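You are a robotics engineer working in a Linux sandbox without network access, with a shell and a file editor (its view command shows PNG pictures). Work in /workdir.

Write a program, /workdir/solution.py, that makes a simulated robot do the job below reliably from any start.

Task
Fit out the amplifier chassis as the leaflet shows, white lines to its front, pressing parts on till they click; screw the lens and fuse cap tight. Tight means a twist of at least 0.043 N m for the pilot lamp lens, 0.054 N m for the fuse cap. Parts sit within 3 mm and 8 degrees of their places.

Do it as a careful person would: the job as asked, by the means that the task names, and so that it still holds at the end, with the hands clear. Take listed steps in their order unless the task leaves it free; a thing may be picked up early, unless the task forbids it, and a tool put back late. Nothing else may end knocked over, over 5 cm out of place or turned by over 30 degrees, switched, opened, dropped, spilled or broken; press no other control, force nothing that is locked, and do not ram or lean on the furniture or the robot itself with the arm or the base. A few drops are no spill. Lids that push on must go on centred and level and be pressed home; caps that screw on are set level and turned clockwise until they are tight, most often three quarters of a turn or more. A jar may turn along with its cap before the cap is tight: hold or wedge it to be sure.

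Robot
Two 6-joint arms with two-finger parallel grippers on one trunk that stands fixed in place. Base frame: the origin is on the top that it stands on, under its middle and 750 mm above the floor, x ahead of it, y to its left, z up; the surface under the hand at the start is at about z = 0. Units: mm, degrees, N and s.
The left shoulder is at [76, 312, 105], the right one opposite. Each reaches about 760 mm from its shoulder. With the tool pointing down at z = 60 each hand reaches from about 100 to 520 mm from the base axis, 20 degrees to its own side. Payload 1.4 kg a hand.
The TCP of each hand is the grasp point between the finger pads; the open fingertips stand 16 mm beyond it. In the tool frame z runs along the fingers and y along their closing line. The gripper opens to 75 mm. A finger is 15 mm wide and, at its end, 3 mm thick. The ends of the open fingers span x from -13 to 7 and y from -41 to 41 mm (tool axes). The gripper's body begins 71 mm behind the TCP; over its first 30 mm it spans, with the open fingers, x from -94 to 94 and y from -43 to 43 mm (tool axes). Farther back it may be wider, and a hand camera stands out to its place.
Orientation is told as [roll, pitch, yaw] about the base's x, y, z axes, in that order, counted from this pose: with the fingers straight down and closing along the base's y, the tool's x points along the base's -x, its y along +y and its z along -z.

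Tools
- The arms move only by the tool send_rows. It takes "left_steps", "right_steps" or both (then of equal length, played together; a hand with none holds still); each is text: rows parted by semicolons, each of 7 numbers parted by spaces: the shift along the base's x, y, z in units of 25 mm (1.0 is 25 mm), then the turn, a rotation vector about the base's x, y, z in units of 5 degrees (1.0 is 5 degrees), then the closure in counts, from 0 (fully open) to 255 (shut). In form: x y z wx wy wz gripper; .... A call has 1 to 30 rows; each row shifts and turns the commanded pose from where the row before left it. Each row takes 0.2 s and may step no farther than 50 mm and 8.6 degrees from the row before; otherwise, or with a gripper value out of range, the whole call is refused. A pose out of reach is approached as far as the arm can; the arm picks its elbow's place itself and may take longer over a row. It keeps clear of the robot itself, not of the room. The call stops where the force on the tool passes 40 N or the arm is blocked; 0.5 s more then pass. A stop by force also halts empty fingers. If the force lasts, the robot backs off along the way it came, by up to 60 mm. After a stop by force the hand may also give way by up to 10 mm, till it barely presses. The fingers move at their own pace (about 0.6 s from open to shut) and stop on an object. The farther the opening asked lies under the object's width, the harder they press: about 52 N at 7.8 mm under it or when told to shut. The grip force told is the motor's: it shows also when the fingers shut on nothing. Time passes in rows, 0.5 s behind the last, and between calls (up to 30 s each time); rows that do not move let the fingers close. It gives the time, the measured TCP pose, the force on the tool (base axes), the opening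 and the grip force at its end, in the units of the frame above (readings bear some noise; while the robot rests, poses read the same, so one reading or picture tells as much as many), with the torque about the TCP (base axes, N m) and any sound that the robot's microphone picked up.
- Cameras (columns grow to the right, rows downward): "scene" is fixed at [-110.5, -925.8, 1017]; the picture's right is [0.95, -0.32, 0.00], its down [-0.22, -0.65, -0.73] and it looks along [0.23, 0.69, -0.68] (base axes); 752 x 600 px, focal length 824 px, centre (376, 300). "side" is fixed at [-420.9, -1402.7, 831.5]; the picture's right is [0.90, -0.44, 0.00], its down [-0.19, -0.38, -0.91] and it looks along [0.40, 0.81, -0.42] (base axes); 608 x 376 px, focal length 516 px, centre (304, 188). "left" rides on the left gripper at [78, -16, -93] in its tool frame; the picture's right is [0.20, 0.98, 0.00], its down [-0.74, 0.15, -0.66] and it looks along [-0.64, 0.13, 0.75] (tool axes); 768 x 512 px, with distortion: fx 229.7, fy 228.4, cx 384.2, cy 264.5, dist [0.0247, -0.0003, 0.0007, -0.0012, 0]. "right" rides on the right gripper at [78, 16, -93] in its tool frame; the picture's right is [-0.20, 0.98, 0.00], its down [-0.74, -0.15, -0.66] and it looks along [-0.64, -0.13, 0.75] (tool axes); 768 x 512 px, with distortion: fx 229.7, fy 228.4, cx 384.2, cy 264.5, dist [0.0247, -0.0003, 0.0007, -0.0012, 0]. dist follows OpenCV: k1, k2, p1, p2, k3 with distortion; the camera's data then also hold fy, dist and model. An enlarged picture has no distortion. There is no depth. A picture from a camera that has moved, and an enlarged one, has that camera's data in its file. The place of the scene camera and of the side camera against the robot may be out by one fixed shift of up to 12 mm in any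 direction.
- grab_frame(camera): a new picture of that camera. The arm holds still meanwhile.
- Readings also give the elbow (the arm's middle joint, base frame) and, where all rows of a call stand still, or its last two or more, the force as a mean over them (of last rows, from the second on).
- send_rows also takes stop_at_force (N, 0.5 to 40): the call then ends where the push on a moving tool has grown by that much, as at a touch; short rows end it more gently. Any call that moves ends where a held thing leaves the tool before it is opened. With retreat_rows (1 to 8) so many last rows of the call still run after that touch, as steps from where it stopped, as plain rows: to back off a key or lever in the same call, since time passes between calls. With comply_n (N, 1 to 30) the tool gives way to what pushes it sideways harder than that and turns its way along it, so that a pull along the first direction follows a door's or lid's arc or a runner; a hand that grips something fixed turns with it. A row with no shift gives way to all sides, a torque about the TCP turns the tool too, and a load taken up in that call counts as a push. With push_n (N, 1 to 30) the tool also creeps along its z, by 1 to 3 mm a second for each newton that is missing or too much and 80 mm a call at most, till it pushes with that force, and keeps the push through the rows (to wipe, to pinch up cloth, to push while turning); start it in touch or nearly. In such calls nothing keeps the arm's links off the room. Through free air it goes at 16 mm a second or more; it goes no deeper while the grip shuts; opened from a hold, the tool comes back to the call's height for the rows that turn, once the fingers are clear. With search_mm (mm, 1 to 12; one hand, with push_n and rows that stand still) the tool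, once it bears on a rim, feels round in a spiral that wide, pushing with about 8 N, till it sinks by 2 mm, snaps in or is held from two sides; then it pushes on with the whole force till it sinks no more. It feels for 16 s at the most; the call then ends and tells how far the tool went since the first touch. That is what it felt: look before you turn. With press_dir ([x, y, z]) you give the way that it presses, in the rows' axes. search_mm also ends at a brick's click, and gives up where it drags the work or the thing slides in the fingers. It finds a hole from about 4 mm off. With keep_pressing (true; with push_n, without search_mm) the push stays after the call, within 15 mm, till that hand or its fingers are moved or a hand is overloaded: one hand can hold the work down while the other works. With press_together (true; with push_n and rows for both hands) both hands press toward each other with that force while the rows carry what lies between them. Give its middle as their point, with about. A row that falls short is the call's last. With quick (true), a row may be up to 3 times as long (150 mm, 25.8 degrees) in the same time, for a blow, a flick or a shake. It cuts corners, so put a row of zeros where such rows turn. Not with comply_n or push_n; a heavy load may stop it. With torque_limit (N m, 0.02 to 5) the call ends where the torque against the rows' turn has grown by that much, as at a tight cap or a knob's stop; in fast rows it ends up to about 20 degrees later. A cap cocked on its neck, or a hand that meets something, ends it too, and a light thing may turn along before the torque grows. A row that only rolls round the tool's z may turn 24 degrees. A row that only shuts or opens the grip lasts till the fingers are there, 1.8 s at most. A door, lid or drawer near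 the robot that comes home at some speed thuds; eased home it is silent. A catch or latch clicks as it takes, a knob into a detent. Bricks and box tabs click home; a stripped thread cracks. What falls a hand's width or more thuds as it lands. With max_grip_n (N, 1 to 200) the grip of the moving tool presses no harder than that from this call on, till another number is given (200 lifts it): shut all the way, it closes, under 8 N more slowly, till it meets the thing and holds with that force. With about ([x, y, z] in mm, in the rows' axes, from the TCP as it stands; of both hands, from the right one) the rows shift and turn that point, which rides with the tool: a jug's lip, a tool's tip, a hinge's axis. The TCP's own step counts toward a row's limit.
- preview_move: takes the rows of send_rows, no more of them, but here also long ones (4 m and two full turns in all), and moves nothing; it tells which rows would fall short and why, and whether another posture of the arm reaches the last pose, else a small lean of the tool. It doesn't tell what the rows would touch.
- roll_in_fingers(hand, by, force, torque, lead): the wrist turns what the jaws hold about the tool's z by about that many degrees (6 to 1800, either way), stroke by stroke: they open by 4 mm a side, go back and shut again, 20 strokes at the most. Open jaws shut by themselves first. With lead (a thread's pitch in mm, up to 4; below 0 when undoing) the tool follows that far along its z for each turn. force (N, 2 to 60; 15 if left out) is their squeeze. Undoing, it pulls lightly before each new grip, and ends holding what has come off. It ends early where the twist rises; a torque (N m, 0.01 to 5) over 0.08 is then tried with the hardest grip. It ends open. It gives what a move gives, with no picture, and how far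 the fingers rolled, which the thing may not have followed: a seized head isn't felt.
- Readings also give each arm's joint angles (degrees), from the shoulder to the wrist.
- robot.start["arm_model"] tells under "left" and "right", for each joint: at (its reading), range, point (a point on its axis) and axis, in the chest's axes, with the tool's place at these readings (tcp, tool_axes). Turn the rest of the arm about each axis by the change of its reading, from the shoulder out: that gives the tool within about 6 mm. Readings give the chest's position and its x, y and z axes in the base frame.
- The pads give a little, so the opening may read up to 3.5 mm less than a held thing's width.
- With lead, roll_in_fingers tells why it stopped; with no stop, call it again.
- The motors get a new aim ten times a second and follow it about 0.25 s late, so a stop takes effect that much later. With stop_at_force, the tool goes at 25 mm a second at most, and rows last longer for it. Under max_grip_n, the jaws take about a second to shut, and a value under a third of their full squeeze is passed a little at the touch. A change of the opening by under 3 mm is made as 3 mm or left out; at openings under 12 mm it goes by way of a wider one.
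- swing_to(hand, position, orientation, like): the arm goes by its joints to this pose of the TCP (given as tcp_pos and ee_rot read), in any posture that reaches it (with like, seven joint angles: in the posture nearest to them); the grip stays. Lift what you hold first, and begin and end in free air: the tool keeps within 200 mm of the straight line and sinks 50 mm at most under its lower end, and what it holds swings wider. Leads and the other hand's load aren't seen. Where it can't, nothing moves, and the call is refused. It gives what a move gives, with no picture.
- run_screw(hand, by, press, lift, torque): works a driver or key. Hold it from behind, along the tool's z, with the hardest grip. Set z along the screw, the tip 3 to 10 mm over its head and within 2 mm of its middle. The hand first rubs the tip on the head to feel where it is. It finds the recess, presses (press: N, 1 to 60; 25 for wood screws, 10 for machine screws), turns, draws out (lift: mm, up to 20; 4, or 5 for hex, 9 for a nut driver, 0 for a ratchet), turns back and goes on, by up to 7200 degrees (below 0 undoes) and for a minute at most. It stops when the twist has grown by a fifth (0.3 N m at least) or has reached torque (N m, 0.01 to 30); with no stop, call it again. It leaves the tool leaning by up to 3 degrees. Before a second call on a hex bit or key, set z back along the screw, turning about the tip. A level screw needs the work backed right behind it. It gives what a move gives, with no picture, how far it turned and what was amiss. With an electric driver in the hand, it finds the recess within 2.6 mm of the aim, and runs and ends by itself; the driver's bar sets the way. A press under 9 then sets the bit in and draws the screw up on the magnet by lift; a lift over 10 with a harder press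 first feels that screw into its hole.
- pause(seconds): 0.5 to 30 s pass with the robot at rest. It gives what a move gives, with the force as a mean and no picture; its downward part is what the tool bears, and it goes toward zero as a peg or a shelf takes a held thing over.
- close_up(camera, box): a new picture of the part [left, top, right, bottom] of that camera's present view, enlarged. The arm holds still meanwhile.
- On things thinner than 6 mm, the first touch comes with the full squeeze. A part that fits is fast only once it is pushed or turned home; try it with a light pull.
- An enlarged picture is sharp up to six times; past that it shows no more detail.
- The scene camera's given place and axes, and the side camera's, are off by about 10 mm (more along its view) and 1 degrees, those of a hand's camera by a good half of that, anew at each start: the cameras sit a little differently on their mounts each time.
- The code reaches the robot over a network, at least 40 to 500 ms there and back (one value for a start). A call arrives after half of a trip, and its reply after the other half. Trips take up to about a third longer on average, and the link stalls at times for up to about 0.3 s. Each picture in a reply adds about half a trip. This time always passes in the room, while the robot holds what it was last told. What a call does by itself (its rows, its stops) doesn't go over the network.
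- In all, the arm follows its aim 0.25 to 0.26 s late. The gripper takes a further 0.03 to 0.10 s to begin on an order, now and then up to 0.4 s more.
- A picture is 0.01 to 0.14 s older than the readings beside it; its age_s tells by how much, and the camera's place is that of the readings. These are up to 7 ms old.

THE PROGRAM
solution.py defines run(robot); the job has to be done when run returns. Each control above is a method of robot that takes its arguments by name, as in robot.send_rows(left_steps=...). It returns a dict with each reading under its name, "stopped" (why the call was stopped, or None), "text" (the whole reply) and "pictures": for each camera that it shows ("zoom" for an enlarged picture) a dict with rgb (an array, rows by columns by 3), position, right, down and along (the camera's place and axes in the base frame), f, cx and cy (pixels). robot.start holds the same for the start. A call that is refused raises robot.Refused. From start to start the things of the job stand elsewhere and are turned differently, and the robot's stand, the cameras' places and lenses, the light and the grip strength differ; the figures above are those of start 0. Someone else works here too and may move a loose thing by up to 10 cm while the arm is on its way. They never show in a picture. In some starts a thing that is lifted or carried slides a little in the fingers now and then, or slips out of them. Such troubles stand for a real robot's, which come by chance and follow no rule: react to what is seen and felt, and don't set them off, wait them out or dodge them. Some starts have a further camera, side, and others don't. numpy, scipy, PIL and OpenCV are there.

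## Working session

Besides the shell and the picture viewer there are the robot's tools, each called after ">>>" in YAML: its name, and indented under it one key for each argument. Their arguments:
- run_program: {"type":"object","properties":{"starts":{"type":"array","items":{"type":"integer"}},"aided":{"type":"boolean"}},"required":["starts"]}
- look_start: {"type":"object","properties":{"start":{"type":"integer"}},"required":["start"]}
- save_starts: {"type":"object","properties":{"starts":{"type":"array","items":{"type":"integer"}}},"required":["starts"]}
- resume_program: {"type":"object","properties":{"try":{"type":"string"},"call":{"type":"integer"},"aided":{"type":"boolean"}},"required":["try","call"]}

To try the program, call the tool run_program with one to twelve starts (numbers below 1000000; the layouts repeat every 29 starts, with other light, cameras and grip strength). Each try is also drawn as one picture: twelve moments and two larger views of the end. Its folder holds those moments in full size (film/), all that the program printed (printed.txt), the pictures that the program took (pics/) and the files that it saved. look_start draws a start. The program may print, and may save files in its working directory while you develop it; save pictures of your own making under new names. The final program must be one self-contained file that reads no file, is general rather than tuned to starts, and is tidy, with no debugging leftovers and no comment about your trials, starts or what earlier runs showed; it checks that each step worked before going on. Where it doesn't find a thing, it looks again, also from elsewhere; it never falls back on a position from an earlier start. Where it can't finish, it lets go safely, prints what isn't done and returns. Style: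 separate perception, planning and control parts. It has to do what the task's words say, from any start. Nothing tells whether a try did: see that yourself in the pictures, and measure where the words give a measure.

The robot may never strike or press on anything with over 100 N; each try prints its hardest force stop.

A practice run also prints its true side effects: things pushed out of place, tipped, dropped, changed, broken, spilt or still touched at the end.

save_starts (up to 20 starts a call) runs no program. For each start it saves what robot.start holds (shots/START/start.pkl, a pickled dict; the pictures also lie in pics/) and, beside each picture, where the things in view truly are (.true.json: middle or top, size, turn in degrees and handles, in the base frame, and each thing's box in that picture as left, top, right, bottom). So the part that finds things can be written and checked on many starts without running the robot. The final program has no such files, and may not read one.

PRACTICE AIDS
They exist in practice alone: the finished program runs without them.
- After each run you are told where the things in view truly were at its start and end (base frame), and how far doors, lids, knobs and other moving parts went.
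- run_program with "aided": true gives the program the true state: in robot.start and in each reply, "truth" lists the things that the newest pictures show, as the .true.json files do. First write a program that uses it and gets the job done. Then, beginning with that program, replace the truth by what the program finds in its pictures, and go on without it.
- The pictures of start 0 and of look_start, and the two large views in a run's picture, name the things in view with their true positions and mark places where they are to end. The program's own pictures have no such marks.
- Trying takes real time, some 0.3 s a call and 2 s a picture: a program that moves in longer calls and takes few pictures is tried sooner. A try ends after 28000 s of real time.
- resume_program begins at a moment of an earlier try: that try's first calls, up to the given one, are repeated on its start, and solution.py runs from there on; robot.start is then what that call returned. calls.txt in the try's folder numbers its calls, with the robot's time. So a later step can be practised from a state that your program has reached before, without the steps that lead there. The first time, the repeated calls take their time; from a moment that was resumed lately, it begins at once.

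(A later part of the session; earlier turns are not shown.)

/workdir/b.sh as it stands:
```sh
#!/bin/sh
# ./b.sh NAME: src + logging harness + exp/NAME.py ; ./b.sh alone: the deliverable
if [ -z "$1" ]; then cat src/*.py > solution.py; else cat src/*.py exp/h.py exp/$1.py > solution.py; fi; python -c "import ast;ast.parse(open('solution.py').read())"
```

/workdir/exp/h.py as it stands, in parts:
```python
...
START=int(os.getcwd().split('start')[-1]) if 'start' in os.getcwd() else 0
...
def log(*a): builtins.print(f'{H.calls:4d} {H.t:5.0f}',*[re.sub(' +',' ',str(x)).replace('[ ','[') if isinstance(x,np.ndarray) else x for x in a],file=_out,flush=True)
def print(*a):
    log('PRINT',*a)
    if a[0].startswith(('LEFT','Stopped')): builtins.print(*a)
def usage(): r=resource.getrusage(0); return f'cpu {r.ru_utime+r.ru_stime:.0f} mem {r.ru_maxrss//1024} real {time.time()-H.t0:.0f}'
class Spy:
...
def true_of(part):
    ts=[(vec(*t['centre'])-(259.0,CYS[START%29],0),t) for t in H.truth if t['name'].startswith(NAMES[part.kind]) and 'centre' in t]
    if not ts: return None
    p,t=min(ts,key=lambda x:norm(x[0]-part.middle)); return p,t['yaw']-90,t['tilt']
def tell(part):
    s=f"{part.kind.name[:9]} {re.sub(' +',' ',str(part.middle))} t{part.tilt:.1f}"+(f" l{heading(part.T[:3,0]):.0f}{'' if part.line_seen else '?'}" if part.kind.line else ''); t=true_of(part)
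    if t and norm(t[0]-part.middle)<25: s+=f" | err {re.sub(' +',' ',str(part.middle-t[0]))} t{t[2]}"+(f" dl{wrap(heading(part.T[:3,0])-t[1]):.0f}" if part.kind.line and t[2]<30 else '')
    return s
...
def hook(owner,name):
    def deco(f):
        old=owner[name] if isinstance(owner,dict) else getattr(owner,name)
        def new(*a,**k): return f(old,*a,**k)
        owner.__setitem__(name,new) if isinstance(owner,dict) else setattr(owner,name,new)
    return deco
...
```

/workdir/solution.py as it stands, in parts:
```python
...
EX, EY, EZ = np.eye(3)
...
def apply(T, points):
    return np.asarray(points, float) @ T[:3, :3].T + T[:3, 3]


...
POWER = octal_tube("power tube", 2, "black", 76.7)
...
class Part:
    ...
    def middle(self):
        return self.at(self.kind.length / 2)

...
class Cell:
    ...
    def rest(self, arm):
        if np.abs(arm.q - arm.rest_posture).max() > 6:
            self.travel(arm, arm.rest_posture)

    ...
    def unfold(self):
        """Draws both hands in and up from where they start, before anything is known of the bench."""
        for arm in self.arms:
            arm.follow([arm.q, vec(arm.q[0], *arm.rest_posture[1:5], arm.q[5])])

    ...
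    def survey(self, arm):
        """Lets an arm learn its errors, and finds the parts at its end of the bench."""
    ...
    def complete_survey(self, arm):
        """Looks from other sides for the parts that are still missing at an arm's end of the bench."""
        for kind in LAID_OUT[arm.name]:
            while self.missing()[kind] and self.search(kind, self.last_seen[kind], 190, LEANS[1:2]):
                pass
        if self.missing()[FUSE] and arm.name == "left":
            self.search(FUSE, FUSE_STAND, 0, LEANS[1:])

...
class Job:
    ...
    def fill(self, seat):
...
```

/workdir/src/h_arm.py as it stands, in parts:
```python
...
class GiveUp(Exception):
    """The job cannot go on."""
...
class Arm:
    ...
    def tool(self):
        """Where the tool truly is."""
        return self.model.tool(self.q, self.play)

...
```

View /workdir/v/pl.png

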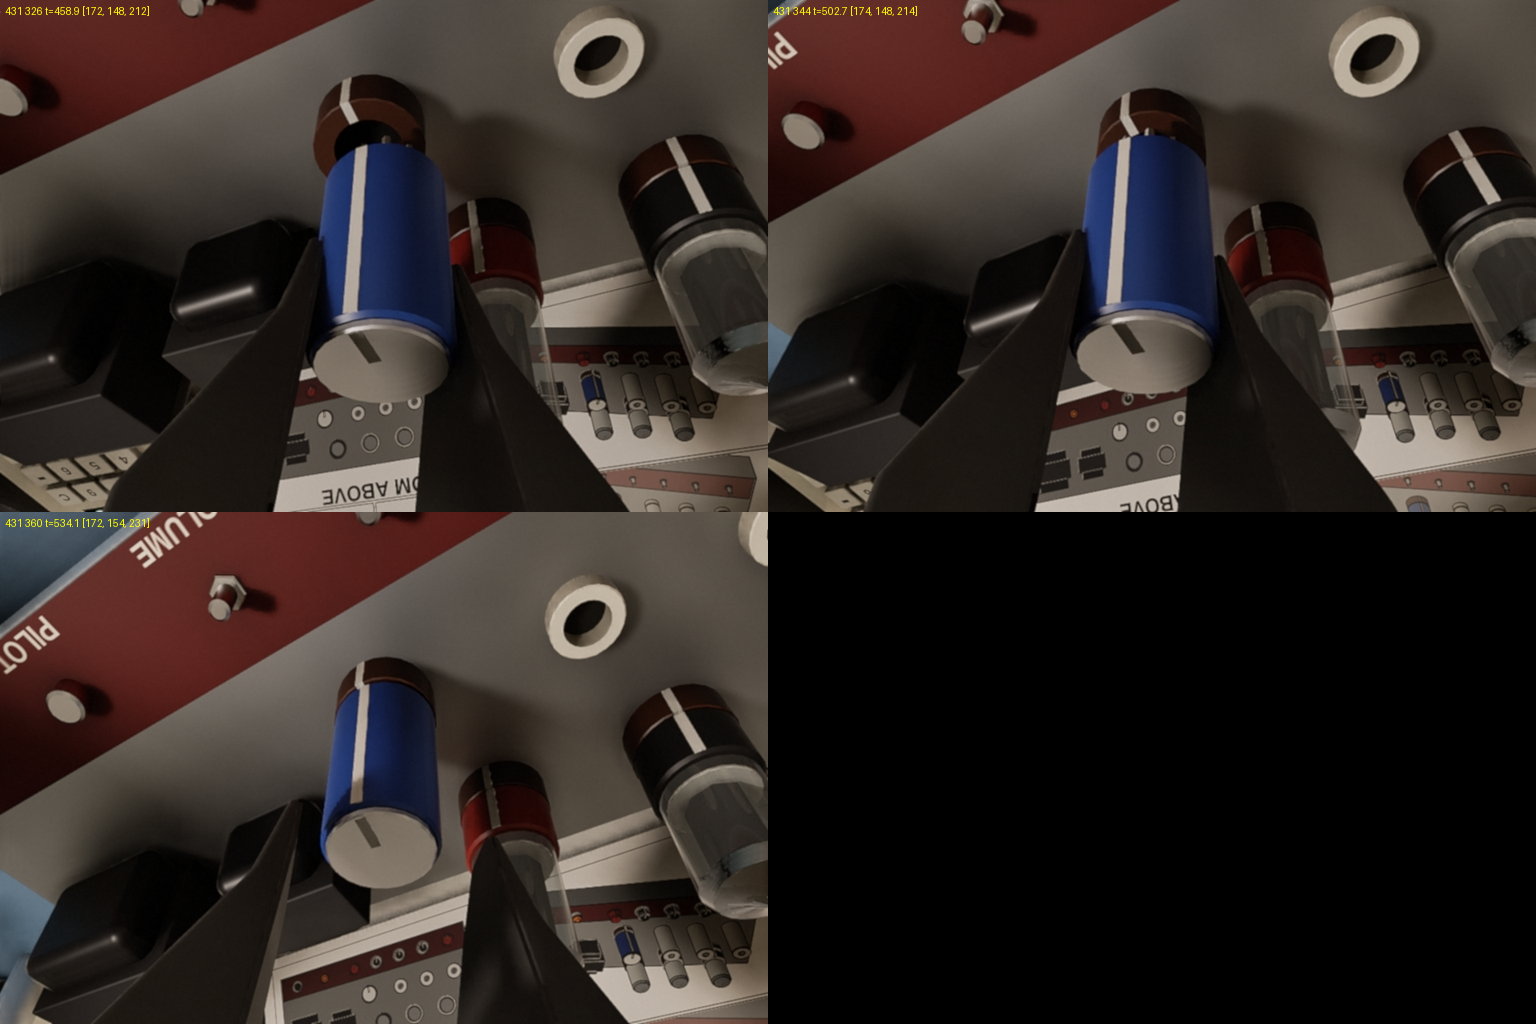

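```bash
cd /workdir
cat exp/x3.py; echo ------; cat exp/h.py | cut -c1-220
```

```text
SUBSETS=None
------

# ---------------------------------------------------------------- development harness
import resource, pickle, time, builtins, traceback, os
np.set_printoptions(precision=1,suppress=True,linewidth=190)
_out=open('log.txt','w'); _pk=open('views.pkl','wb')
START=int(os.getcwd().split('start')[-1]) if 'start' in os.getcwd() else 0
CYS={0:100,1:200,2:100,3:200,4:200,5:200,6:200,7:50,8:100,9:200,10:100,11:150,12:200,13:200,14:150,15:50,16:100,17:100,18:150,19:200,20:200,21:200,22:200,23:150,24:100,25:100,26:100,27:50,28:150}
NAMES={POWER:'power',RECTIFIER:'rect',CAPACITOR:'filter',PREAMP:'preamp',SHIELD:'tube sh',FUSE:'mains',LENS:'pilot',CAP:'fuse cap',BLACK_KNOB:'ampl',RED_KNOB:'ampl'}
class H: t=0; calls=0; truth=[]; n=0; job=None; loud=False; t0=time.time()
def log(*a): builtins.print(f'{H.calls:4d} {H.t:5.0f}',*[re.sub(' +',' ',str(x)).replace('[ ','[') if isinstance(x,np.ndarray) else x for x in a],file=_out,flush=True)
def print(*a):
    log('PRINT',*a)
    if a[0].startswith(('LEFT','Stopped')): builtins.print(*a)
def usage(): r=resource.getrusage(0); return f'cpu {r.ru_utime+r.ru_stime:.0f} mem {r.ru_maxrss//1024} real {time.time()-H.t0:.0f}'
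class Spy:
    def __init__(s,robot): s.robot=robot; s.start=robot.start; s.Refused=robot.Refused
    def __getattr__(s,n):
        f=getattr(s.robot,n)
        def g(**k):
            H.calls+=1
            try: r=f(**k)
            except s.Refused as e: log('   REFUSED',str(e)[:300]); raise
            H.t=r.get('t',H.t)
            if r.get('truth'): H.truth=r['truth']
            if n not in('grab_frame','close_up'):
                x=' | '.join(l for l in r['text'].split('\n') if not l.startswith(('left_','right_','chest','t:','truth')) and l.strip() and "joints allow" not in l and not l.startswith("head pan") and not l.startswith('
                if x: log('   >',x[:260])
            return r
        return g
def true_of(part):
    ts=[(vec(*t['centre'])-(259.0,CYS[START%29],0),t) for t in H.truth if t['name'].startswith(NAMES[part.kind]) and 'centre' in t]
    if not ts: return None
    p,t=min(ts,key=lambda x:norm(x[0]-part.middle)); return p,t['yaw']-90,t['tilt']
def tell(part):
    s=f"{part.kind.name[:9]} {re.sub(' +',' ',str(part.middle))} t{part.tilt:.1f}"+(f" l{heading(part.T[:3,0]):.0f}{'' if part.line_seen else '?'}" if part.kind.line else ''); t=true_of(part)
    if t and norm(t[0]-part.middle)<25: s+=f" | err {re.sub(' +',' ',str(part.middle-t[0]))} t{t[2]}"+(f" dl{wrap(heading(part.T[:3,0])-t[1]):.0f}" if part.kind.line and t[2]<30 else '')
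    return s
def keep(view,tag,**more):
    d={k:v for k,v in view.__dict__.items() if k!='rgb'}; H.n+=1
    d.update(more,tag=tag,n=H.n,call=H.calls,shot=dict(view.shot.__dict__),truth=H.truth,jpg=cv2.imencode('.jpg',view.rgb[...,::-1],[cv2.IMWRITE_JPEG_QUALITY,95])[1],
             parts=[(p.kind.name,p.T.copy(),p.line_seen,p.fitted) for p in H.job.cell.parts])
    pickle.dump(d,_pk); _pk.flush(); return f'#{H.n}'
class _P(pickle.Pickler):
    def persistent_id(s,o):
        if isinstance(o,Spy): return 'robot'
        if isinstance(o,Kind): return 'kind:'+o.name
        if isinstance(o,Ground): return 'ground'
        if isinstance(o,type) and globals().get(o.__name__) is o and o.__module__==Spy.__module__: return o.__name__
class _U(pickle.Unpickler):
    def persistent_load(s,n):
        if n.startswith('kind:'): return next(k for k in KINDS if k.name==n[5:])
        return s.spy if n=='robot' else Ground() if n=='ground' else globals()[n]
def checkpoint(): _P(open(f'ck_{H.calls}.pkl','wb')).dump((H.calls,H.job))
def restore(robot,path):
    u=_U(open(path,'rb')); u.spy=Spy(robot); H.calls,H.job=u.load(); H.job.cell.__dict__.setdefault('mirages',[])
    for p in H.job.cell.parts: p.__dict__.setdefault('doubts',0); p.__dict__.setdefault('nudges',[])
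    return H.job
def hook(owner,name):
    def deco(f):
        old=owner[name] if isinstance(owner,dict) else getattr(owner,name)
        def new(*a,**k): return f(old,*a,**k)
        owner.__setitem__(name,new) if isinstance(owner,dict) else setattr(owner,name,new)
    return deco
def st(arm):
    r=arm.reply; T=arm.tool; A=arm.aimed
    s=f"F{vec(*r[arm.name+'_force'])} Mz{r[arm.name+'_moment'][2]:.2f} gap{arm.gap:.1f} g{r[arm.name+'_gripper_force']:.0f} aim{A[:3,3]-T[:3,3]}"
    return re.sub(' +',' ',(f"foot{arm.part.T[:3,3]} t{arm.part.tilt:.1f} " if arm.part else f"tcp{T[:3,3]} ")+s).replace('[ ','[')
G=globals()
@hook(Cell,'scan_of')
def _(old,cell,arm,whole,view,target,without=None):
    s=old(cell,arm,whole,view,target,without); s.tag=keep(view,'scan',arm=arm.name,target=target,placed=whole.placed,without=next((i for i,p in enumerate(cell.parts) if p is without),None))
    s.tag+=('' if whole.placed else ' unplaced')+f' cam{norm(whole.eye-arm.model.camera(whole.shot)[:3,3]):.1f}'; return s
@hook(Cell,'overview')
def _(old,cell,arm):
    T=arm.tool; v=old(cell,arm); d=arm.tool[:3,3]-T[:3,3]
    if norm(d)>1.5 and not cell.unseen[arm.name]: log('   model moved',d)
    return v
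@hook(G,'find_again')
def _(old,part,scan,ground,others):
    m=part.middle; r=old(part,scan,ground,others); log('  again',scan.tag,r,f'moved {norm(part.middle-m):.1f} like {likeness(part,[scan]):.2f}',tell(part)); pickle.dump(dict(tag='result',n=H.n,kind=part.kind.name,T=part.
@hook(G,'find_in_hand')
def _(old,part,tool,scan):
    m=part.middle; r=old(part,tool,scan); log('  inhand',scan.tag,'SLID' if r else '','by',part.middle-m,f'like {likeness(part,[scan]):.2f}',tell(part)); pickle.dump(dict(tag='result',n=H.n,kind=part.kind.name,T=part.T),
@hook(G,'find_in_place')
def _(old,part,scans):
    r=old(part,scans); log('  inplace',scans[0].tag,r,f'like {likeness(part,scans):.2f}',tell(part)); pickle.dump(dict(tag='result',n=H.n,kind=part.kind.name,T=part.T),_pk); return r
@hook(Cell,'survey')
def _(old,cell,arm):
    n=len(cell.parts); old(cell,arm); log('SURVEY',arm.name,arm.model.x[:6],'leaflet',None if cell.leaflet is None else vec(*cell.leaflet[:2,3],heading(cell.leaflet[:3,0])),'missing',{k.name:c for k,c in cell.missing().i
    for p in cell.parts[n:]: log('    ',tell(p),f'sc{p.score:.0f}')
@hook(Cell,'search')
def _(old,cell,kind,near,*a,**k):
    log(' SEARCH',kind.name,near); before=list(cell.parts); r=old(cell,kind,near,*a,**k); log(' searched',r,[tell(p) for p in cell.parts if p not in before]); return r
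@hook(Job,'fill')
def _(old,job,seat):
    checkpoint(); log('SEAT',seat.name,seat.kind.name,usage()); old(job,seat)
@hook(Job,'take')
def _(old,job,m,tool): old(job,m,tool); log('  taken',st(m.arm))
@hook(Job,'nudge')
def _(old,job,m,tool):
    H.loud=True
    try: old(job,m,tool)
    finally: H.loud=False
@hook(Job,'approach')
def _(old,job,m):
    tool=m.part.T@m.grip; log(' TAKE',m.arm.name,'SEAT' if m.seated else 'park' if m.stroke is None else 'ROLL',f"c{m.cost:.1f}",m.part.middle,f"t{m.part.tilt:.0f} lean{angle_between(m.grip[:3,2],-EZ):.0f} h{m.grip[2,3]:
    r=old(job,m)
    if r is None: log('  replan')
    return r
@hook(Arm,'grip')
def _(old,arm,part,force):
    T=arm.tool; old(arm,part,force); log('  grip moved',arm.tool[:3,3]-T[:3,3],st(arm))
@hook(Arm,'release')
def _(old,arm,gap,gently=False):
    T=arm.tool; s=st(arm); old(arm,gap,gently); log('  release',s,'moved',arm.tool[:3,3]-T[:3,3])
@hook(Arm,'press')
def _(old,arm,q,force): r=old(arm,q,force); log('  press',force,st(arm),'CLICK' if arm.clicked else ''); return r
@hook(Arm,'close_in')
def _(old,arm,T,*a):
    n=H.calls; r=old(arm,T,*a); d=(inv(T)@arm.tool)[:3,3]
    if not r or norm(d)>1.5: log('    close_in',r,H.calls-n,d,st(arm))
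    return r
@hook(Cell,'get_clear')
def _(old,cell,arm):
    T=arm.tool; old(cell,arm); log('   get_clear',arm.name,arm.tool[:3,3]-T[:3,3])
@hook(Arm,'twist')
def _(old,arm,poses,torque):
    T=arm.tool; r=old(arm,poses,torque); log('  twist',f'{len(poses)*6} got {-heading((arm.tool@inv(T))[:3,0])%360:.0f}',r,st(arm)); return r
@hook(Arm,'glide')
def _(old,arm,*poses,**k):
    old(arm,*poses,**k)
    if H.loud: log('    glide',len(poses),st(arm))
@hook(Arm,'settle')
def _(old,arm,T,*a):
    d=pose_gap(arm.tool,T); n=H.calls; loud,H.loud=H.loud,False; old(arm,T,*a); H.loud=loud; e=pose_gap(arm.tool,T)
    if max(e)>1.2 or H.loud: log(f'    settle {d[0]:.1f}/{d[1]:.1f} > {e[0]:.1f}/{e[1]:.1f} in {H.calls-n}')
@hook(Arm,'rub')
def _(old,arm,poses,force): old(arm,poses,force); log('    rub',force,st(arm))
for _n in('slip_past','touch_down','is_stuck','is_caught'):
    @hook(Job,_n)
    def _(old,job,*a,_n=_n):
        loud,H.loud=H.loud,True
        try: r=old(job,*a)
        finally: H.loud=loud
        log('  '+_n,r); return r
@hook(Job,'sweep')
def _(old,*a): r=old(*a); log('  sweep',r); return r
@hook(Cell,'travel')
def _(old,cell,arm,goal,gap=None):
    t=H.t; old(cell,arm,goal,gap); d=pose_gap(arm.tool,arm.model.tool(goal))
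    if d[0]>5 or H.t-t>14: log(f'   travel off {d[0]:.1f}/{d[1]:.1f} {H.t-t:.0f}s',arm.q,goal)
@hook(Arm,'picture')
def _(old,arm,box=None):
    T=arm.read; v=old(arm,box); d=pose_gap(T,arm.read)
    if box is None: H.creep.append(d)
    if d[0]>1.2: log(f'   crept {d[0]:.1f}/{d[1]:.1f}')
    return v
H.creep=[]
SUBSETS=None
def run(robot):
    cv2.setNumThreads(1); job=H.job=Job(Spy(robot))
    try:
        if SUBSETS: job.seats=[job.seats[i] for i in SUBSETS[START//29%len(SUBSETS)]]
        try: job.run()
        except (Setback,GiveUp) as reason: print(f"Stopped: {reason}.")
        job.finish(); log('creep',np.median(H.creep,0)*10,np.max(H.creep,0)*10); print('LEFT',[s.name for s in job.seats],usage())
    except Exception: log(traceback.format_exc()); builtins.print('EXC')
```

```bash
cd /workdir; cat > exp/x6.py <<'EOF'

# replays of 430/431/453/458, and the tube under the tray alone
@hook(Job,'nudge')
def _(old,job,m,tool):
    p=m.part; log('  NUDGE way',m.place[:3,3]-p.T[:3,3],'tip',apply(tool,16*EZ),'z',tool[:3,2]*10,'x',tool[:3,0]*10,'stroke',np.array(m.stroke).ravel(),'true',true_of(p))
    old(job,m,tool); log('  NUDGED',tell(p),'true',true_of(p))
@hook(Job,'run')
def _(old,job):
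    if START in (430,431): job.seats=job.seats[:4]; return old(job)
    if START==453: job.seats=job.seats[:6]; return old(job)
    if START==458: job.seats=job.seats[:2]; return old(job)
    cell=job.cell; cell.unfold(); cell.survey(cell.arms[0]); cell.complete_survey(cell.arms[0]); cell.rest(cell.arms[1]) if 0 else None
    for p in cell.parts:
        if p.kind is POWER and p.middle[0]<100: p.fitted=True
    job.seats=job.seats[:1]; cell.arms[1].__dict__['_skip']=True
    job.fill(job.seats[0]); job.seats.pop(0)
@hook(Job,'park')
def _(old,job,m):
    old(job,m)
    if START not in (430,431,453,458) and m.part.middle[0]<100: raise GiveUp('FREED')
EOF
./b.sh x6; sed -n '/    def close_in/,/^    def [a-z_]*(/p;/    def settle/,/^    def [a-z_]*(/p;/    def glide/,/^    def [a-z_]*(/p;/    def release/,/^    def [a-z_]*(/p' src/h_arm.py
```

```text
    def glide(self, *poses, stride=8.0):
        self._send_all(self._aims(poses, stride))

    def pull(self, T):
    def close_in(self, T, last=8.0):
        """Goes straight to a pose, and makes up for its lag before the last stretch; gives whether nothing held it up."""
        near = blend(T, self.tool, min(last / (pose_gap(T, self.tool)[0] + 1e-6), 0.6))
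        for goal, within in ((near, 12.0), (T, 6.0)):
            self.aim = self.read
            self.glide(goal)
            if pose_gap(self.tool, goal)[0] > within:
                return False
        self.settle(T, 1.6, 2)
        return pose_gap(self.tool, T)[0] < 4

    def twist(self, poses, torque):
    def settle(self, T, within=0.8, tries=3):
        """Corrects what the soft joints leave over; only for use in free air."""
        for _ in range(tries):
            if max(pose_gap(self.tool, T)) < within:
                break
            self.aim = self.read
            self.glide(T, stride=6.0)

    def press(self, q, force):
    def release(self, gap, gently=False):
        """Opens the fingers; gently, they first let the part come to rest between them."""
        self.part = None
        if gently:
            self.set_gap(self.gap + 4.5)
        self.set_gap(gap)

    def picture(self, box=None):
```

>>> run_program:
  starts: [430,431,453,458,487,516,545,574,603]
  aided: true

```text
start 430: the program ran to its end; ended at 407 s after 269 calls; force stops 0; side effects: none; picture: runs/040_start430/film.png
truly, at the start (base frame, mm): mains fuse middle [217.0, 347.0, 25.0], turned -90.0 degrees; power tube middle [331.0, 467.0, 51.0], turned -65.0 degrees; power tube middle [331.0, 351.0, 51.0], turned -120.0 degrees; rectifier tube middle [331.0, 525.0, 56.0], turned -75.0 degrees; filter capacitor middle [221.0, 449.0, 25.0], turned -16.0 degrees; preamp tube middle [206.0, 503.0, 19.0], turned 159.0 degrees; preamp tube middle [207.0, 377.0, 19.0], turned -45.0 degrees; preamp tube middle [262.0, 524.0, 19.0], turned -101.0 degrees; tube shield middle [329.0, -227.0, 21.0], turned 151.0 degrees; tube shield middle [339.0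, -287.0, 41.0], turned -90.0 degrees; tube shield middle [214.0, -228.0, 21.0], turned -132.0 degrees; fuse cap middle [156.0, -206.0, 22.0], turned -159.0 degrees; pilot lamp lens middle [339.0, -184.0, 17.0], turned -90.0 degrees; amplifier knob middle [276.0, -147.0, 18.0], turned -70.0 degrees; amplifier knob middle [276.0, -195.0, 18.0], turned -125.0 degrees; amplifier knob middle [225.0, -277.0, 18.0], turned -100.0 degrees
truly, at the end (base frame, mm): power tube middle [310.0, 240.0, 99.0], turned -91.0 degrees; power tube middle [310.0, 178.0, 99.0], turned -89.0 degrees; rectifier tube middle [310.0, 116.0, 104.0], turned -91.0 degrees; filter capacitor middle [254.0, 96.0, 95.0], turned -93.0 degrees; preamp tube middle [201.0, 504.0, 19.0], turned 167.0 degrees; preamp tube middle [209.0, 376.0, 19.0], turned -49.0 degrees; preamp tube middle [261.0, 519.0, 19.0], turned -104.0 degrees; tube shield middle [329.0, -227.0, 21.0], turned 151.0 degrees; tube shield middle [339.0, -287.0, 41.0], turned -90.0 degrees; tube shield middle [214.0, -228.0, 21.0], turned -132.0 degrees; fuse cap middle [156.0, -206.0, 22.0], turned -159.0 degrees; pilot lamp lens middle [339.0, -184.0, 17.0], turned -90.0 degrees; amplifier knob middle [276.0, -147.0, 18.0], turned -70.0 degrees; amplifier knob middle [276.0, -195.0, 18.0], turned -125.0 degrees; amplifier knob middle [225.0, -277.0, 18.0], turned -100.0 degrees; amplifier knob middle [276.0, -291.0, 18.0], turned -50.0 degrees
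LEFT [] cpu 70 mem 323 real 794

start 431: the program ran to its end; ended at 488 s after 299 calls; force stops 0; side effects: none; picture: runs/040_start431/film.png
truly, at the start (base frame, mm): mains fuse middle [217.0, 347.0, 25.0], turned -90.0 degrees; power tube middle [290.0, 509.0, 24.0], turned -163.0 degrees; power tube middle [414.0, 580.0, 16.0], turned 179.0 degrees; rectifier tube middle [225.0, 532.0, 24.0], turned -30.0 degrees; filter capacitor middle [296.0, 394.0, 45.0], turned 73.0 degrees; preamp tube middle [224.0, 447.0, 19.0], turned 93.0 degrees; preamp tube middle [222.0, 405.0, 19.0], turned -26.0 degrees; preamp tube middle [270.0, 352.0, 42.0], turned -90.0 degrees; tube shield middle [339.0, -235.0, 41.0], turned -90.0 degrees; tube shield middle [331.0, -306.0, 21.0], turned -27.0 degrees; tube shield middle [284.0, -344.0, 21.0], turned 81.0 degrees; fuse cap middle [186.0, -181.0, 22.0], turned -134.0 degrees; pilot lamp lens middle [262.0, -138.0, 17.0], turned 111.0 degrees; amplifier knob middle [331.0, -132.0, 18.0], turned -114.0 degrees; amplifier knob middle [332.0, -187.0, 18.0], turned 32.0 degrees; amplifier knob middle [220.0, -294.0, 18.0], turned 4.0 degrees
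truly, at the end (base frame, mm): mains fuse middle [217.0, 347.0, 25.0], turned -90.0 degrees; power tube middle [310.0, 240.0, 99.0], turned -91.0 degrees; power tube middle [310.0, 178.0, 99.0], turned -91.0 degrees; rectifier tube middle [310.0, 116.0, 104.0], turned -91.0 degrees; filter capacitor middle [254.0, 96.0, 95.0], turned -92.0 degrees; preamp tube middle [224.0, 447.0, 19.0], turned 93.0 degrees; preamp tube middle [222.0, 405.0, 19.0], turned -26.0 degrees; preamp tube middle [270.0, 352.0, 42.0], turned -90.0 degrees; tube shield middle [339.0, -235.0, 41.0], turned -90.0 degrees; tube shield middle [331.0, -306.0, 21.0], turned -27.0 degrees; tube shield middle [284.0, -344.0, 21.0], turned 81.0 degrees; fuse cap middle [186.0, -181.0, 22.0], turned -134.0 degrees; pilot lamp lens middle [262.0, -138.0, 17.0], turned 111.0 degrees; amplifier knob middle [331.0, -132.0, 18.0], turned -114.0 degrees; amplifier knob middle [332.0, -187.0, 18.0], turned 32.0 degrees; amplifier knob middle [220.0, -294.0, 18.0], turned 4.0 degrees
LEFT [] cpu 92 mem 344 real 1039

start 453: the program ran to its end; ended at 578 s after 303 calls; force stops 0; side effects: none; picture: runs/040_start453/film.png
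truly, at the start (base frame, mm): mains fuse middle [217.0, 397.0, 25.0], turned -90.0 degrees; power tube middle [331.0, 517.0, 51.0], turned -65.0 degrees; power tube middle [254.0, 574.0, 25.0], turned 3.0 degrees; rectifier tube middle [331.0, 575.0, 56.0], turned -75.0 degrees; filter capacitor middle [331.0, 459.0, 46.0], turned -110.0 degrees; preamp tube middle [207.0, 435.0, 19.0], turned -42.0 degrees; preamp tube middle [220.0, 516.0, 19.0], turned 17.0 degrees; preamp tube middle [309.0, 397.0, 37.0], turned 137.0 degrees; tube shield middle [339.0, -185.0, 41.0], turned -90.0 degrees; tube shield middle [339.0, -237.0, 41.0], turned -90.0 degrees; tube shield middle [366.0, -307.0, 18.0], turned 111.0 degrees; fuse cap middle [188.0, -131.0, 22.0], turned -105.0 degrees; pilot lamp lens middle [263.0, -88.0, 17.0], turned -40.0 degrees; amplifier knob middle [323.0, -88.0, 18.0], turned -13.0 degrees; amplifier knob middle [228.0, -155.0, 18.0], turned -13.0 degrees; amplifier knob middle [223.0, -229.0, 18.0], turned -94.0 degrees
truly, at the end (base frame, mm): mains fuse middle [217.0, 397.0, 25.0], turned -90.0 degrees; power tube middle [310.0, 290.0, 99.0], turned -89.0 degrees; power tube middle [310.0, 228.0, 99.0], turned -89.0 degrees; rectifier tube middle [310.0, 166.0, 104.0], turned -90.0 degrees; filter capacitor middle [254.0, 146.0, 95.0], turned -89.0 degrees; preamp tube middle [207.0, 435.0, 19.0], turned -42.0 degrees; preamp tube middle [256.0, 263.0, 88.0], turned 12.0 degrees; preamp tube middle [256.0, 315.0, 88.0], turned -168.0 degrees; tube shield middle [339.0, -185.0, 41.0], turned -90.0 degrees; tube shield middle [339.0, -237.0, 41.0], turned -90.0 degrees; tube shield middle [369.0, -309.0, 12.0], turned -25.0 degrees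; fuse cap middle [188.0, -131.0, 22.0], turned -105.0 degrees; pilot lamp lens middle [263.0, -88.0, 17.0], turned -40.0 degrees; amplifier knob middle [323.0, -88.0, 18.0], turned -13.0 degrees; amplifier knob middle [228.0, -155.0, 18.0], turned -13.0 degrees; amplifier knob middle [223.0, -229.0, 18.0], turned -94.0 degrees
LEFT [] cpu 75 mem 325 real 1170

start 458: the program ran to its end; ended at 913 s after 341 calls; force stops 0; side effects: none; picture: runs/040_start458/film.png
truly, at the start (base frame, mm): mains fuse middle [217.0, 397.0, 25.0], turned -90.0 degrees; power tube middle [424.0, 591.0, 15.0], turned -155.0 degrees; power tube middle [219.0, 499.0, 25.0], turned -134.0 degrees; rectifier tube middle [291.0, 575.0, 25.0], turned 84.0 degrees; filter capacitor middle [331.0, 459.0, 46.0], turned -110.0 degrees; preamp tube middle [212.0, 449.0, 19.0], turned -85.0 degrees; preamp tube middle [229.0, 554.0, 19.0], turned -107.0 degrees; preamp tube middle [326.0, 403.0, 37.0], turned -34.0 degrees; tube shield middle [224.0, -245.0, 21.0], turned 163.0 degrees; tube shield middle [339.0, -237.0, 41.0], turned -90.0 degrees; tube shield middle [345.0, -308.0, 21.0], turned 124.0 degrees; fuse cap middle [192.0, -194.0, 22.0], turned -119.0 degrees; pilot lamp lens middle [339.0, -134.0, 17.0], turned -90.0 degrees; amplifier knob middle [305.0, -80.0, 18.0], turned -77.0 degrees; amplifier knob middle [276.0, -145.0, 18.0], turned -125.0 degrees; amplifier knob middle [325.0, -183.0, 18.0], turned -42.0 degrees
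truly, at the end (base frame, mm): power tube middle [430.0, 586.0, 15.0], turned -169.0 degrees; power tube middle [310.0, 290.0, 99.0], turned -89.0 degrees; rectifier tube middle [288.0, 575.0, 25.0], turned 161.0 degrees; filter capacitor middle [331.0, 459.0, 46.0], turned -110.0 degrees; preamp tube middle [212.0, 444.0, 19.0], turned -89.0 degrees; preamp tube middle [230.0, 557.0, 19.0], turned 60.0 degrees; preamp tube middle [326.0, 403.0, 37.0], turned -35.0 degrees; tube shield middle [224.0, -245.0, 21.0], turned 164.0 degrees; tube shield middle [339.0, -237.0, 41.0], turned -90.0 degrees; tube shield middle [345.0, -308.0, 21.0], turned 124.0 degrees; fuse cap middle [192.0, -194.0, 22.0], turned -119.0 degrees; pilot lamp lens middle [339.0, -134.0, 17.0], turned -90.0 degrees; amplifier knob middle [305.0, -80.0, 18.0], turned -77.0 degrees; amplifier knob middle [276.0, -145.0, 18.0], turned -125.0 degrees; amplifier knob middle [325.0, -183.0, 18.0], turned -42.0 degrees; amplifier knob middle [276.0, -241.0, 18.0], turned -50.0 degrees
Stopped: no way is found to take a power tube.
LEFT ['second power socket'] cpu 468 mem 337 real 1695

start 487: the program ran to its end; ended at 280 s after 114 calls; force stops 0; side effects: none; picture: runs/040_start487/film.png
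truly, at the start (base frame, mm): mains fuse middle [217.0, 397.0, 25.0], turned -90.0 degrees; power tube middle [424.0, 591.0, 15.0], turned -155.0 degrees; power tube middle [219.0, 499.0, 25.0], turned -134.0 degrees; rectifier tube middle [291.0, 575.0, 25.0], turned 84.0 degrees; filter capacitor middle [331.0, 459.0, 46.0], turned -110.0 degrees; preamp tube middle [212.0, 449.0, 19.0], turned -85.0 degrees; preamp tube middle [229.0, 554.0, 19.0], turned -107.0 degrees; preamp tube middle [326.0, 403.0, 37.0], turned -34.0 degrees; tube shield middle [224.0, -245.0, 21.0], turned 163.0 degrees; tube shield middle [339.0, -237.0, 41.0], turned -90.0 degrees; tube shield middle [345.0, -308.0, 21.0], turned 124.0 degrees; fuse cap middle [192.0, -194.0, 22.0], turned -119.0 degrees; pilot lamp lens middle [339.0, -134.0, 17.0], turned -90.0 degrees; amplifier knob middle [305.0, -80.0, 18.0], turned -77.0 degrees; amplifier knob middle [276.0, -145.0, 18.0], turned -125.0 degrees; amplifier knob middle [325.0, -183.0, 18.0], turned -42.0 degrees
truly, at the end (base frame, mm): power tube middle [103.0, 669.0, 15.0], turned -87.0 degrees; power tube middle [215.0, 503.0, 25.0], turned 145.0 degrees; rectifier tube middle [288.0, 575.0, 25.0], turned 161.0 degrees; filter capacitor middle [331.0, 459.0, 46.0], turned -110.0 degrees; preamp tube middle [212.0, 444.0, 19.0], turned -89.0 degrees; preamp tube middle [326.0, 403.0, 37.0], turned -34.0 degrees; tube shield middle [224.0, -245.0, 21.0], turned 164.0 degrees; tube shield middle [339.0, -237.0, 41.0], turned -90.0 degrees; tube shield middle [345.0, -308.0, 21.0], turned 124.0 degrees; fuse cap middle [192.0, -194.0, 22.0], turned -119.0 degrees; pilot lamp lens middle [339.0, -134.0, 17.0], turned -90.0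 degrees; amplifier knob middle [305.0, -80.0, 18.0], turned -77.0 degrees; amplifier knob middle [276.0, -145.0, 18.0], turned -125.0 degrees; amplifier knob middle [325.0, -183.0, 18.0], turned -42.0 degrees; amplifier knob middle [276.0, -241.0, 18.0], turned -50.0 degrees; amplifier knob middle [188.0, -139.0, 18.0], turned -7.0 degrees
Stopped: FREED.
LEFT ['first power socket'] cpu 127 mem 324 real 542

start 516: the program ran to its end; ended at 2897 s after 2156 calls; force stops 0; side effects: none; picture: runs/040_start516/film.png
truly, at the start (base frame, mm): mains fuse middle [217.0, 397.0, 25.0], turned -90.0 degrees; power tube middle [424.0, 591.0, 15.0], turned -155.0 degrees; power tube middle [219.0, 499.0, 25.0], turned -134.0 degrees; rectifier tube middle [291.0, 575.0, 25.0], turned 84.0 degrees; filter capacitor middle [331.0, 459.0, 46.0], turned -110.0 degrees; preamp tube middle [212.0, 449.0, 19.0], turned -85.0 degrees; preamp tube middle [229.0, 554.0, 19.0], turned -107.0 degrees; preamp tube middle [326.0, 403.0, 37.0], turned -34.0 degrees; tube shield middle [224.0, -245.0, 21.0], turned 163.0 degrees; tube shield middle [339.0, -237.0, 41.0], turned -90.0 degrees; tube shield middle [345.0, -308.0, 21.0], turned 124.0 degrees; fuse cap middle [192.0, -194.0, 22.0], turned -119.0 degrees; pilot lamp lens middle [339.0, -134.0, 17.0], turned -90.0 degrees; amplifier knob middle [305.0, -80.0, 18.0], turned -77.0 degrees; amplifier knob middle [276.0, -145.0, 18.0], turned -125.0 degrees; amplifier knob middle [325.0, -183.0, 18.0], turned -42.0 degrees
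truly, at the end (base frame, mm): mains fuse middle [217.0, 397.0, 25.0], turned -90.0 degrees; power tube middle [423.0, 598.0, 15.0], turned -154.0 degrees; power tube middle [215.0, 503.0, 25.0], turned 145.0 degrees; rectifier tube middle [288.0, 575.0, 25.0], turned 161.0 degrees; filter capacitor middle [331.0, 459.0, 46.0], turned -110.0 degrees; preamp tube middle [212.0, 444.0, 19.0], turned -89.0 degrees; preamp tube middle [230.0, 557.0, 19.0], turned 60.0 degrees; preamp tube middle [326.0, 403.0, 37.0], turned -35.0 degrees; tube shield middle [163.0, -71.0, 21.0], turned 26.0 degrees; tube shield middle [339.0, -237.0, 41.0], turned -90.0 degrees; tube shield middle [345.0, -308.0, 21.0], turned 124.0 degrees; fuse cap middle [192.0, -194.0, 22.0], turned -119.0 degrees; pilot lamp lens middle [339.0, -134.0, 17.0], turned -90.0 degrees; amplifier knob middle [305.0, -80.0, 18.0], turned -77.0 degrees; amplifier knob middle [276.0, -145.0, 18.0], turned -125.0 degrees; amplifier knob middle [325.0, -183.0, 18.0], turned -42.0 degrees
Stopped: FREED.
LEFT ['first power socket'] cpu 764 mem 336 real 4544

start 545: the program ran to its end; ended at 4161 s after 2703 calls; force stops 0; side effects: none; picture: runs/040_start545/film.png
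truly, at the start (base frame, mm): mains fuse middle [217.0, 397.0, 25.0], turned -90.0 degrees; power tube middle [424.0, 591.0, 15.0], turned -155.0 degrees; power tube middle [219.0, 499.0, 25.0], turned -134.0 degrees; rectifier tube middle [291.0, 575.0, 25.0], turned 84.0 degrees; filter capacitor middle [331.0, 459.0, 46.0], turned -110.0 degrees; preamp tube middle [212.0, 449.0, 19.0], turned -85.0 degrees; preamp tube middle [229.0, 554.0, 19.0], turned -107.0 degrees; preamp tube middle [326.0, 403.0, 37.0], turned -34.0 degrees; tube shield middle [224.0, -245.0, 21.0], turned 163.0 degrees; tube shield middle [339.0, -237.0, 41.0], turned -90.0 degrees; tube shield middle [345.0, -308.0, 21.0], turned 124.0 degrees; fuse cap middle [192.0, -194.0, 22.0], turned -119.0 degrees; pilot lamp lens middle [339.0, -134.0, 17.0], turned -90.0 degrees; amplifier knob middle [305.0, -80.0, 18.0], turned -77.0 degrees; amplifier knob middle [276.0, -145.0, 18.0], turned -125.0 degrees; amplifier knob middle [325.0, -183.0, 18.0], turned -42.0 degrees
truly, at the end (base frame, mm): power tube middle [423.0, 595.0, 15.0], turned -159.0 degrees; power tube middle [219.0, 499.0, 25.0], turned -134.0 degrees; rectifier tube middle [291.0, 575.0, 25.0], turned 84.0 degrees; filter capacitor middle [331.0, 459.0, 46.0], turned -110.0 degrees; preamp tube middle [212.0, 449.0, 19.0], turned -85.0 degrees; preamp tube middle [229.0, 554.0, 19.0], turned -107.0 degrees; preamp tube middle [326.0, 403.0, 37.0], turned -34.0 degrees; tube shield middle [224.0, -245.0, 21.0], turned 163.0 degrees; tube shield middle [339.0, -237.0, 41.0], turned -90.0 degrees; tube shield middle [345.0, -308.0, 21.0], turned 124.0 degrees; fuse cap middle [192.0, -194.0, 22.0], turned -119.0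 degrees; pilot lamp lens middle [339.0, -134.0, 17.0], turned -90.0 degrees; amplifier knob middle [305.0, -80.0, 18.0], turned -77.0 degrees; amplifier knob middle [276.0, -145.0, 18.0], turned -125.0 degrees; amplifier knob middle [325.0, -183.0, 18.0], turned -42.0 degrees; amplifier knob middle [276.0, -241.0, 18.0], turned -50.0 degrees
Stopped: the power tube could not be fitted.
LEFT ['first power socket'] cpu 1079 mem 337 real 6184

start 574: the program ran to its end; ended at 5902 s after 3548 calls; force stops 0; side effects: none; picture: runs/040_start574/film.png
truly, at the start (base frame, mm): mains fuse middle [217.0, 397.0, 25.0], turned -90.0 degrees; power tube middle [424.0, 591.0, 15.0], turned -155.0 degrees; power tube middle [219.0, 499.0, 25.0], turned -134.0 degrees; rectifier tube middle [291.0, 575.0, 25.0], turned 84.0 degrees; filter capacitor middle [331.0, 459.0, 46.0], turned -110.0 degrees; preamp tube middle [212.0, 449.0, 19.0], turned -85.0 degrees; preamp tube middle [229.0, 554.0, 19.0], turned -107.0 degrees; preamp tube middle [326.0, 403.0, 37.0], turned -34.0 degrees; tube shield middle [224.0, -245.0, 21.0], turned 163.0 degrees; tube shield middle [339.0, -237.0, 41.0], turned -90.0 degrees; tube shield middle [345.0, -308.0, 21.0], turned 124.0 degrees; fuse cap middle [192.0, -194.0, 22.0], turned -119.0 degrees; pilot lamp lens middle [339.0, -134.0, 17.0], turned -90.0 degrees; amplifier knob middle [305.0, -80.0, 18.0], turned -77.0 degrees; amplifier knob middle [276.0, -145.0, 18.0], turned -125.0 degrees; amplifier knob middle [325.0, -183.0, 18.0], turned -42.0 degrees
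truly, at the end (base frame, mm): power tube middle [425.0, 597.0, 15.0], turned -156.0 degrees; power tube middle [213.0, 504.0, 25.0], turned 143.0 degrees; rectifier tube middle [288.0, 575.0, 25.0], turned 161.0 degrees; filter capacitor middle [330.0, 460.0, 46.0], turned -101.0 degrees; preamp tube middle [212.0, 444.0, 19.0], turned -89.0 degrees; preamp tube middle [230.0, 556.0, 19.0], turned 60.0 degrees; preamp tube middle [326.0, 403.0, 37.0], turned -35.0 degrees; tube shield middle [184.0, -77.0, 21.0], turned 61.0 degrees; tube shield middle [339.0, -237.0, 41.0], turned -90.0 degrees; tube shield middle [345.0, -308.0, 21.0], turned 124.0 degrees; fuse cap middle [192.0, -194.0, 22.0], turned -119.0 degrees; pilot lamp lens middle [339.0, -134.0, 17.0], turned -90.0 degrees; amplifier knob middle [305.0, -80.0, 18.0], turned -77.0 degrees; amplifier knob middle [276.0, -145.0, 18.0], turned -125.0 degrees; amplifier knob middle [325.0, -183.0, 18.0], turned -42.0 degrees; amplifier knob middle [276.0, -241.0, 18.0], turned -50.0 degrees
Stopped: FREED.
LEFT ['first power socket'] cpu 1213 mem 335 real 8047

start 603: the program ran to its end; ended at 8625 s after 5359 calls; force stops 0; side effects: none; picture: runs/040_start603/film.png
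truly, at the start (base frame, mm): mains fuse middle [217.0, 397.0, 25.0], turned -90.0 degrees; power tube middle [424.0, 591.0, 15.0], turned -155.0 degrees; power tube middle [219.0, 499.0, 25.0], turned -134.0 degrees; rectifier tube middle [291.0, 575.0, 25.0], turned 84.0 degrees; filter capacitor middle [331.0, 459.0, 46.0], turned -110.0 degrees; preamp tube middle [212.0, 449.0, 19.0], turned -85.0 degrees; preamp tube middle [229.0, 554.0, 19.0], turned -107.0 degrees; preamp tube middle [326.0, 403.0, 37.0], turned -34.0 degrees; tube shield middle [224.0, -245.0, 21.0], turned 163.0 degrees; tube shield middle [339.0, -237.0, 41.0], turned -90.0 degrees; tube shield middle [345.0, -308.0, 21.0], turned 124.0 degrees; fuse cap middle [192.0, -194.0, 22.0], turned -119.0 degrees; pilot lamp lens middle [339.0, -134.0, 17.0], turned -90.0 degrees; amplifier knob middle [305.0, -80.0, 18.0], turned -77.0 degrees; amplifier knob middle [276.0, -145.0, 18.0], turned -125.0 degrees; amplifier knob middle [325.0, -183.0, 18.0], turned -42.0 degrees
truly, at the end (base frame, mm): power tube middle [425.0, 589.0, 15.0], turned -156.0 degrees; power tube middle [219.0, 499.0, 25.0], turned -134.0 degrees; rectifier tube middle [291.0, 575.0, 25.0], turned 84.0 degrees; filter capacitor middle [331.0, 459.0, 46.0], turned -110.0 degrees; preamp tube middle [212.0, 449.0, 19.0], turned -85.0 degrees; preamp tube middle [229.0, 554.0, 19.0], turned -107.0 degrees; preamp tube middle [326.0, 403.0, 37.0], turned -34.0 degrees; tube shield middle [224.0, -245.0, 21.0], turned 163.0 degrees; tube shield middle [339.0, -237.0, 41.0], turned -90.0 degrees; tube shield middle [345.0, -308.0, 21.0], turned 124.0 degrees; fuse cap middle [192.0, -194.0, 22.0], turned -119.0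 degrees; pilot lamp lens middle [339.0, -134.0, 17.0], turned -90.0 degrees; amplifier knob middle [305.0, -80.0, 18.0], turned -77.0 degrees; amplifier knob middle [276.0, -145.0, 18.0], turned -125.0 degrees; amplifier knob middle [325.0, -183.0, 18.0], turned -42.0 degrees; amplifier knob middle [276.0, -241.0, 18.0], turned -50.0 degrees
Stopped: no power tube is to be seen.
LEFT ['first power socket'] cpu 1588 mem 326 real 11115
```

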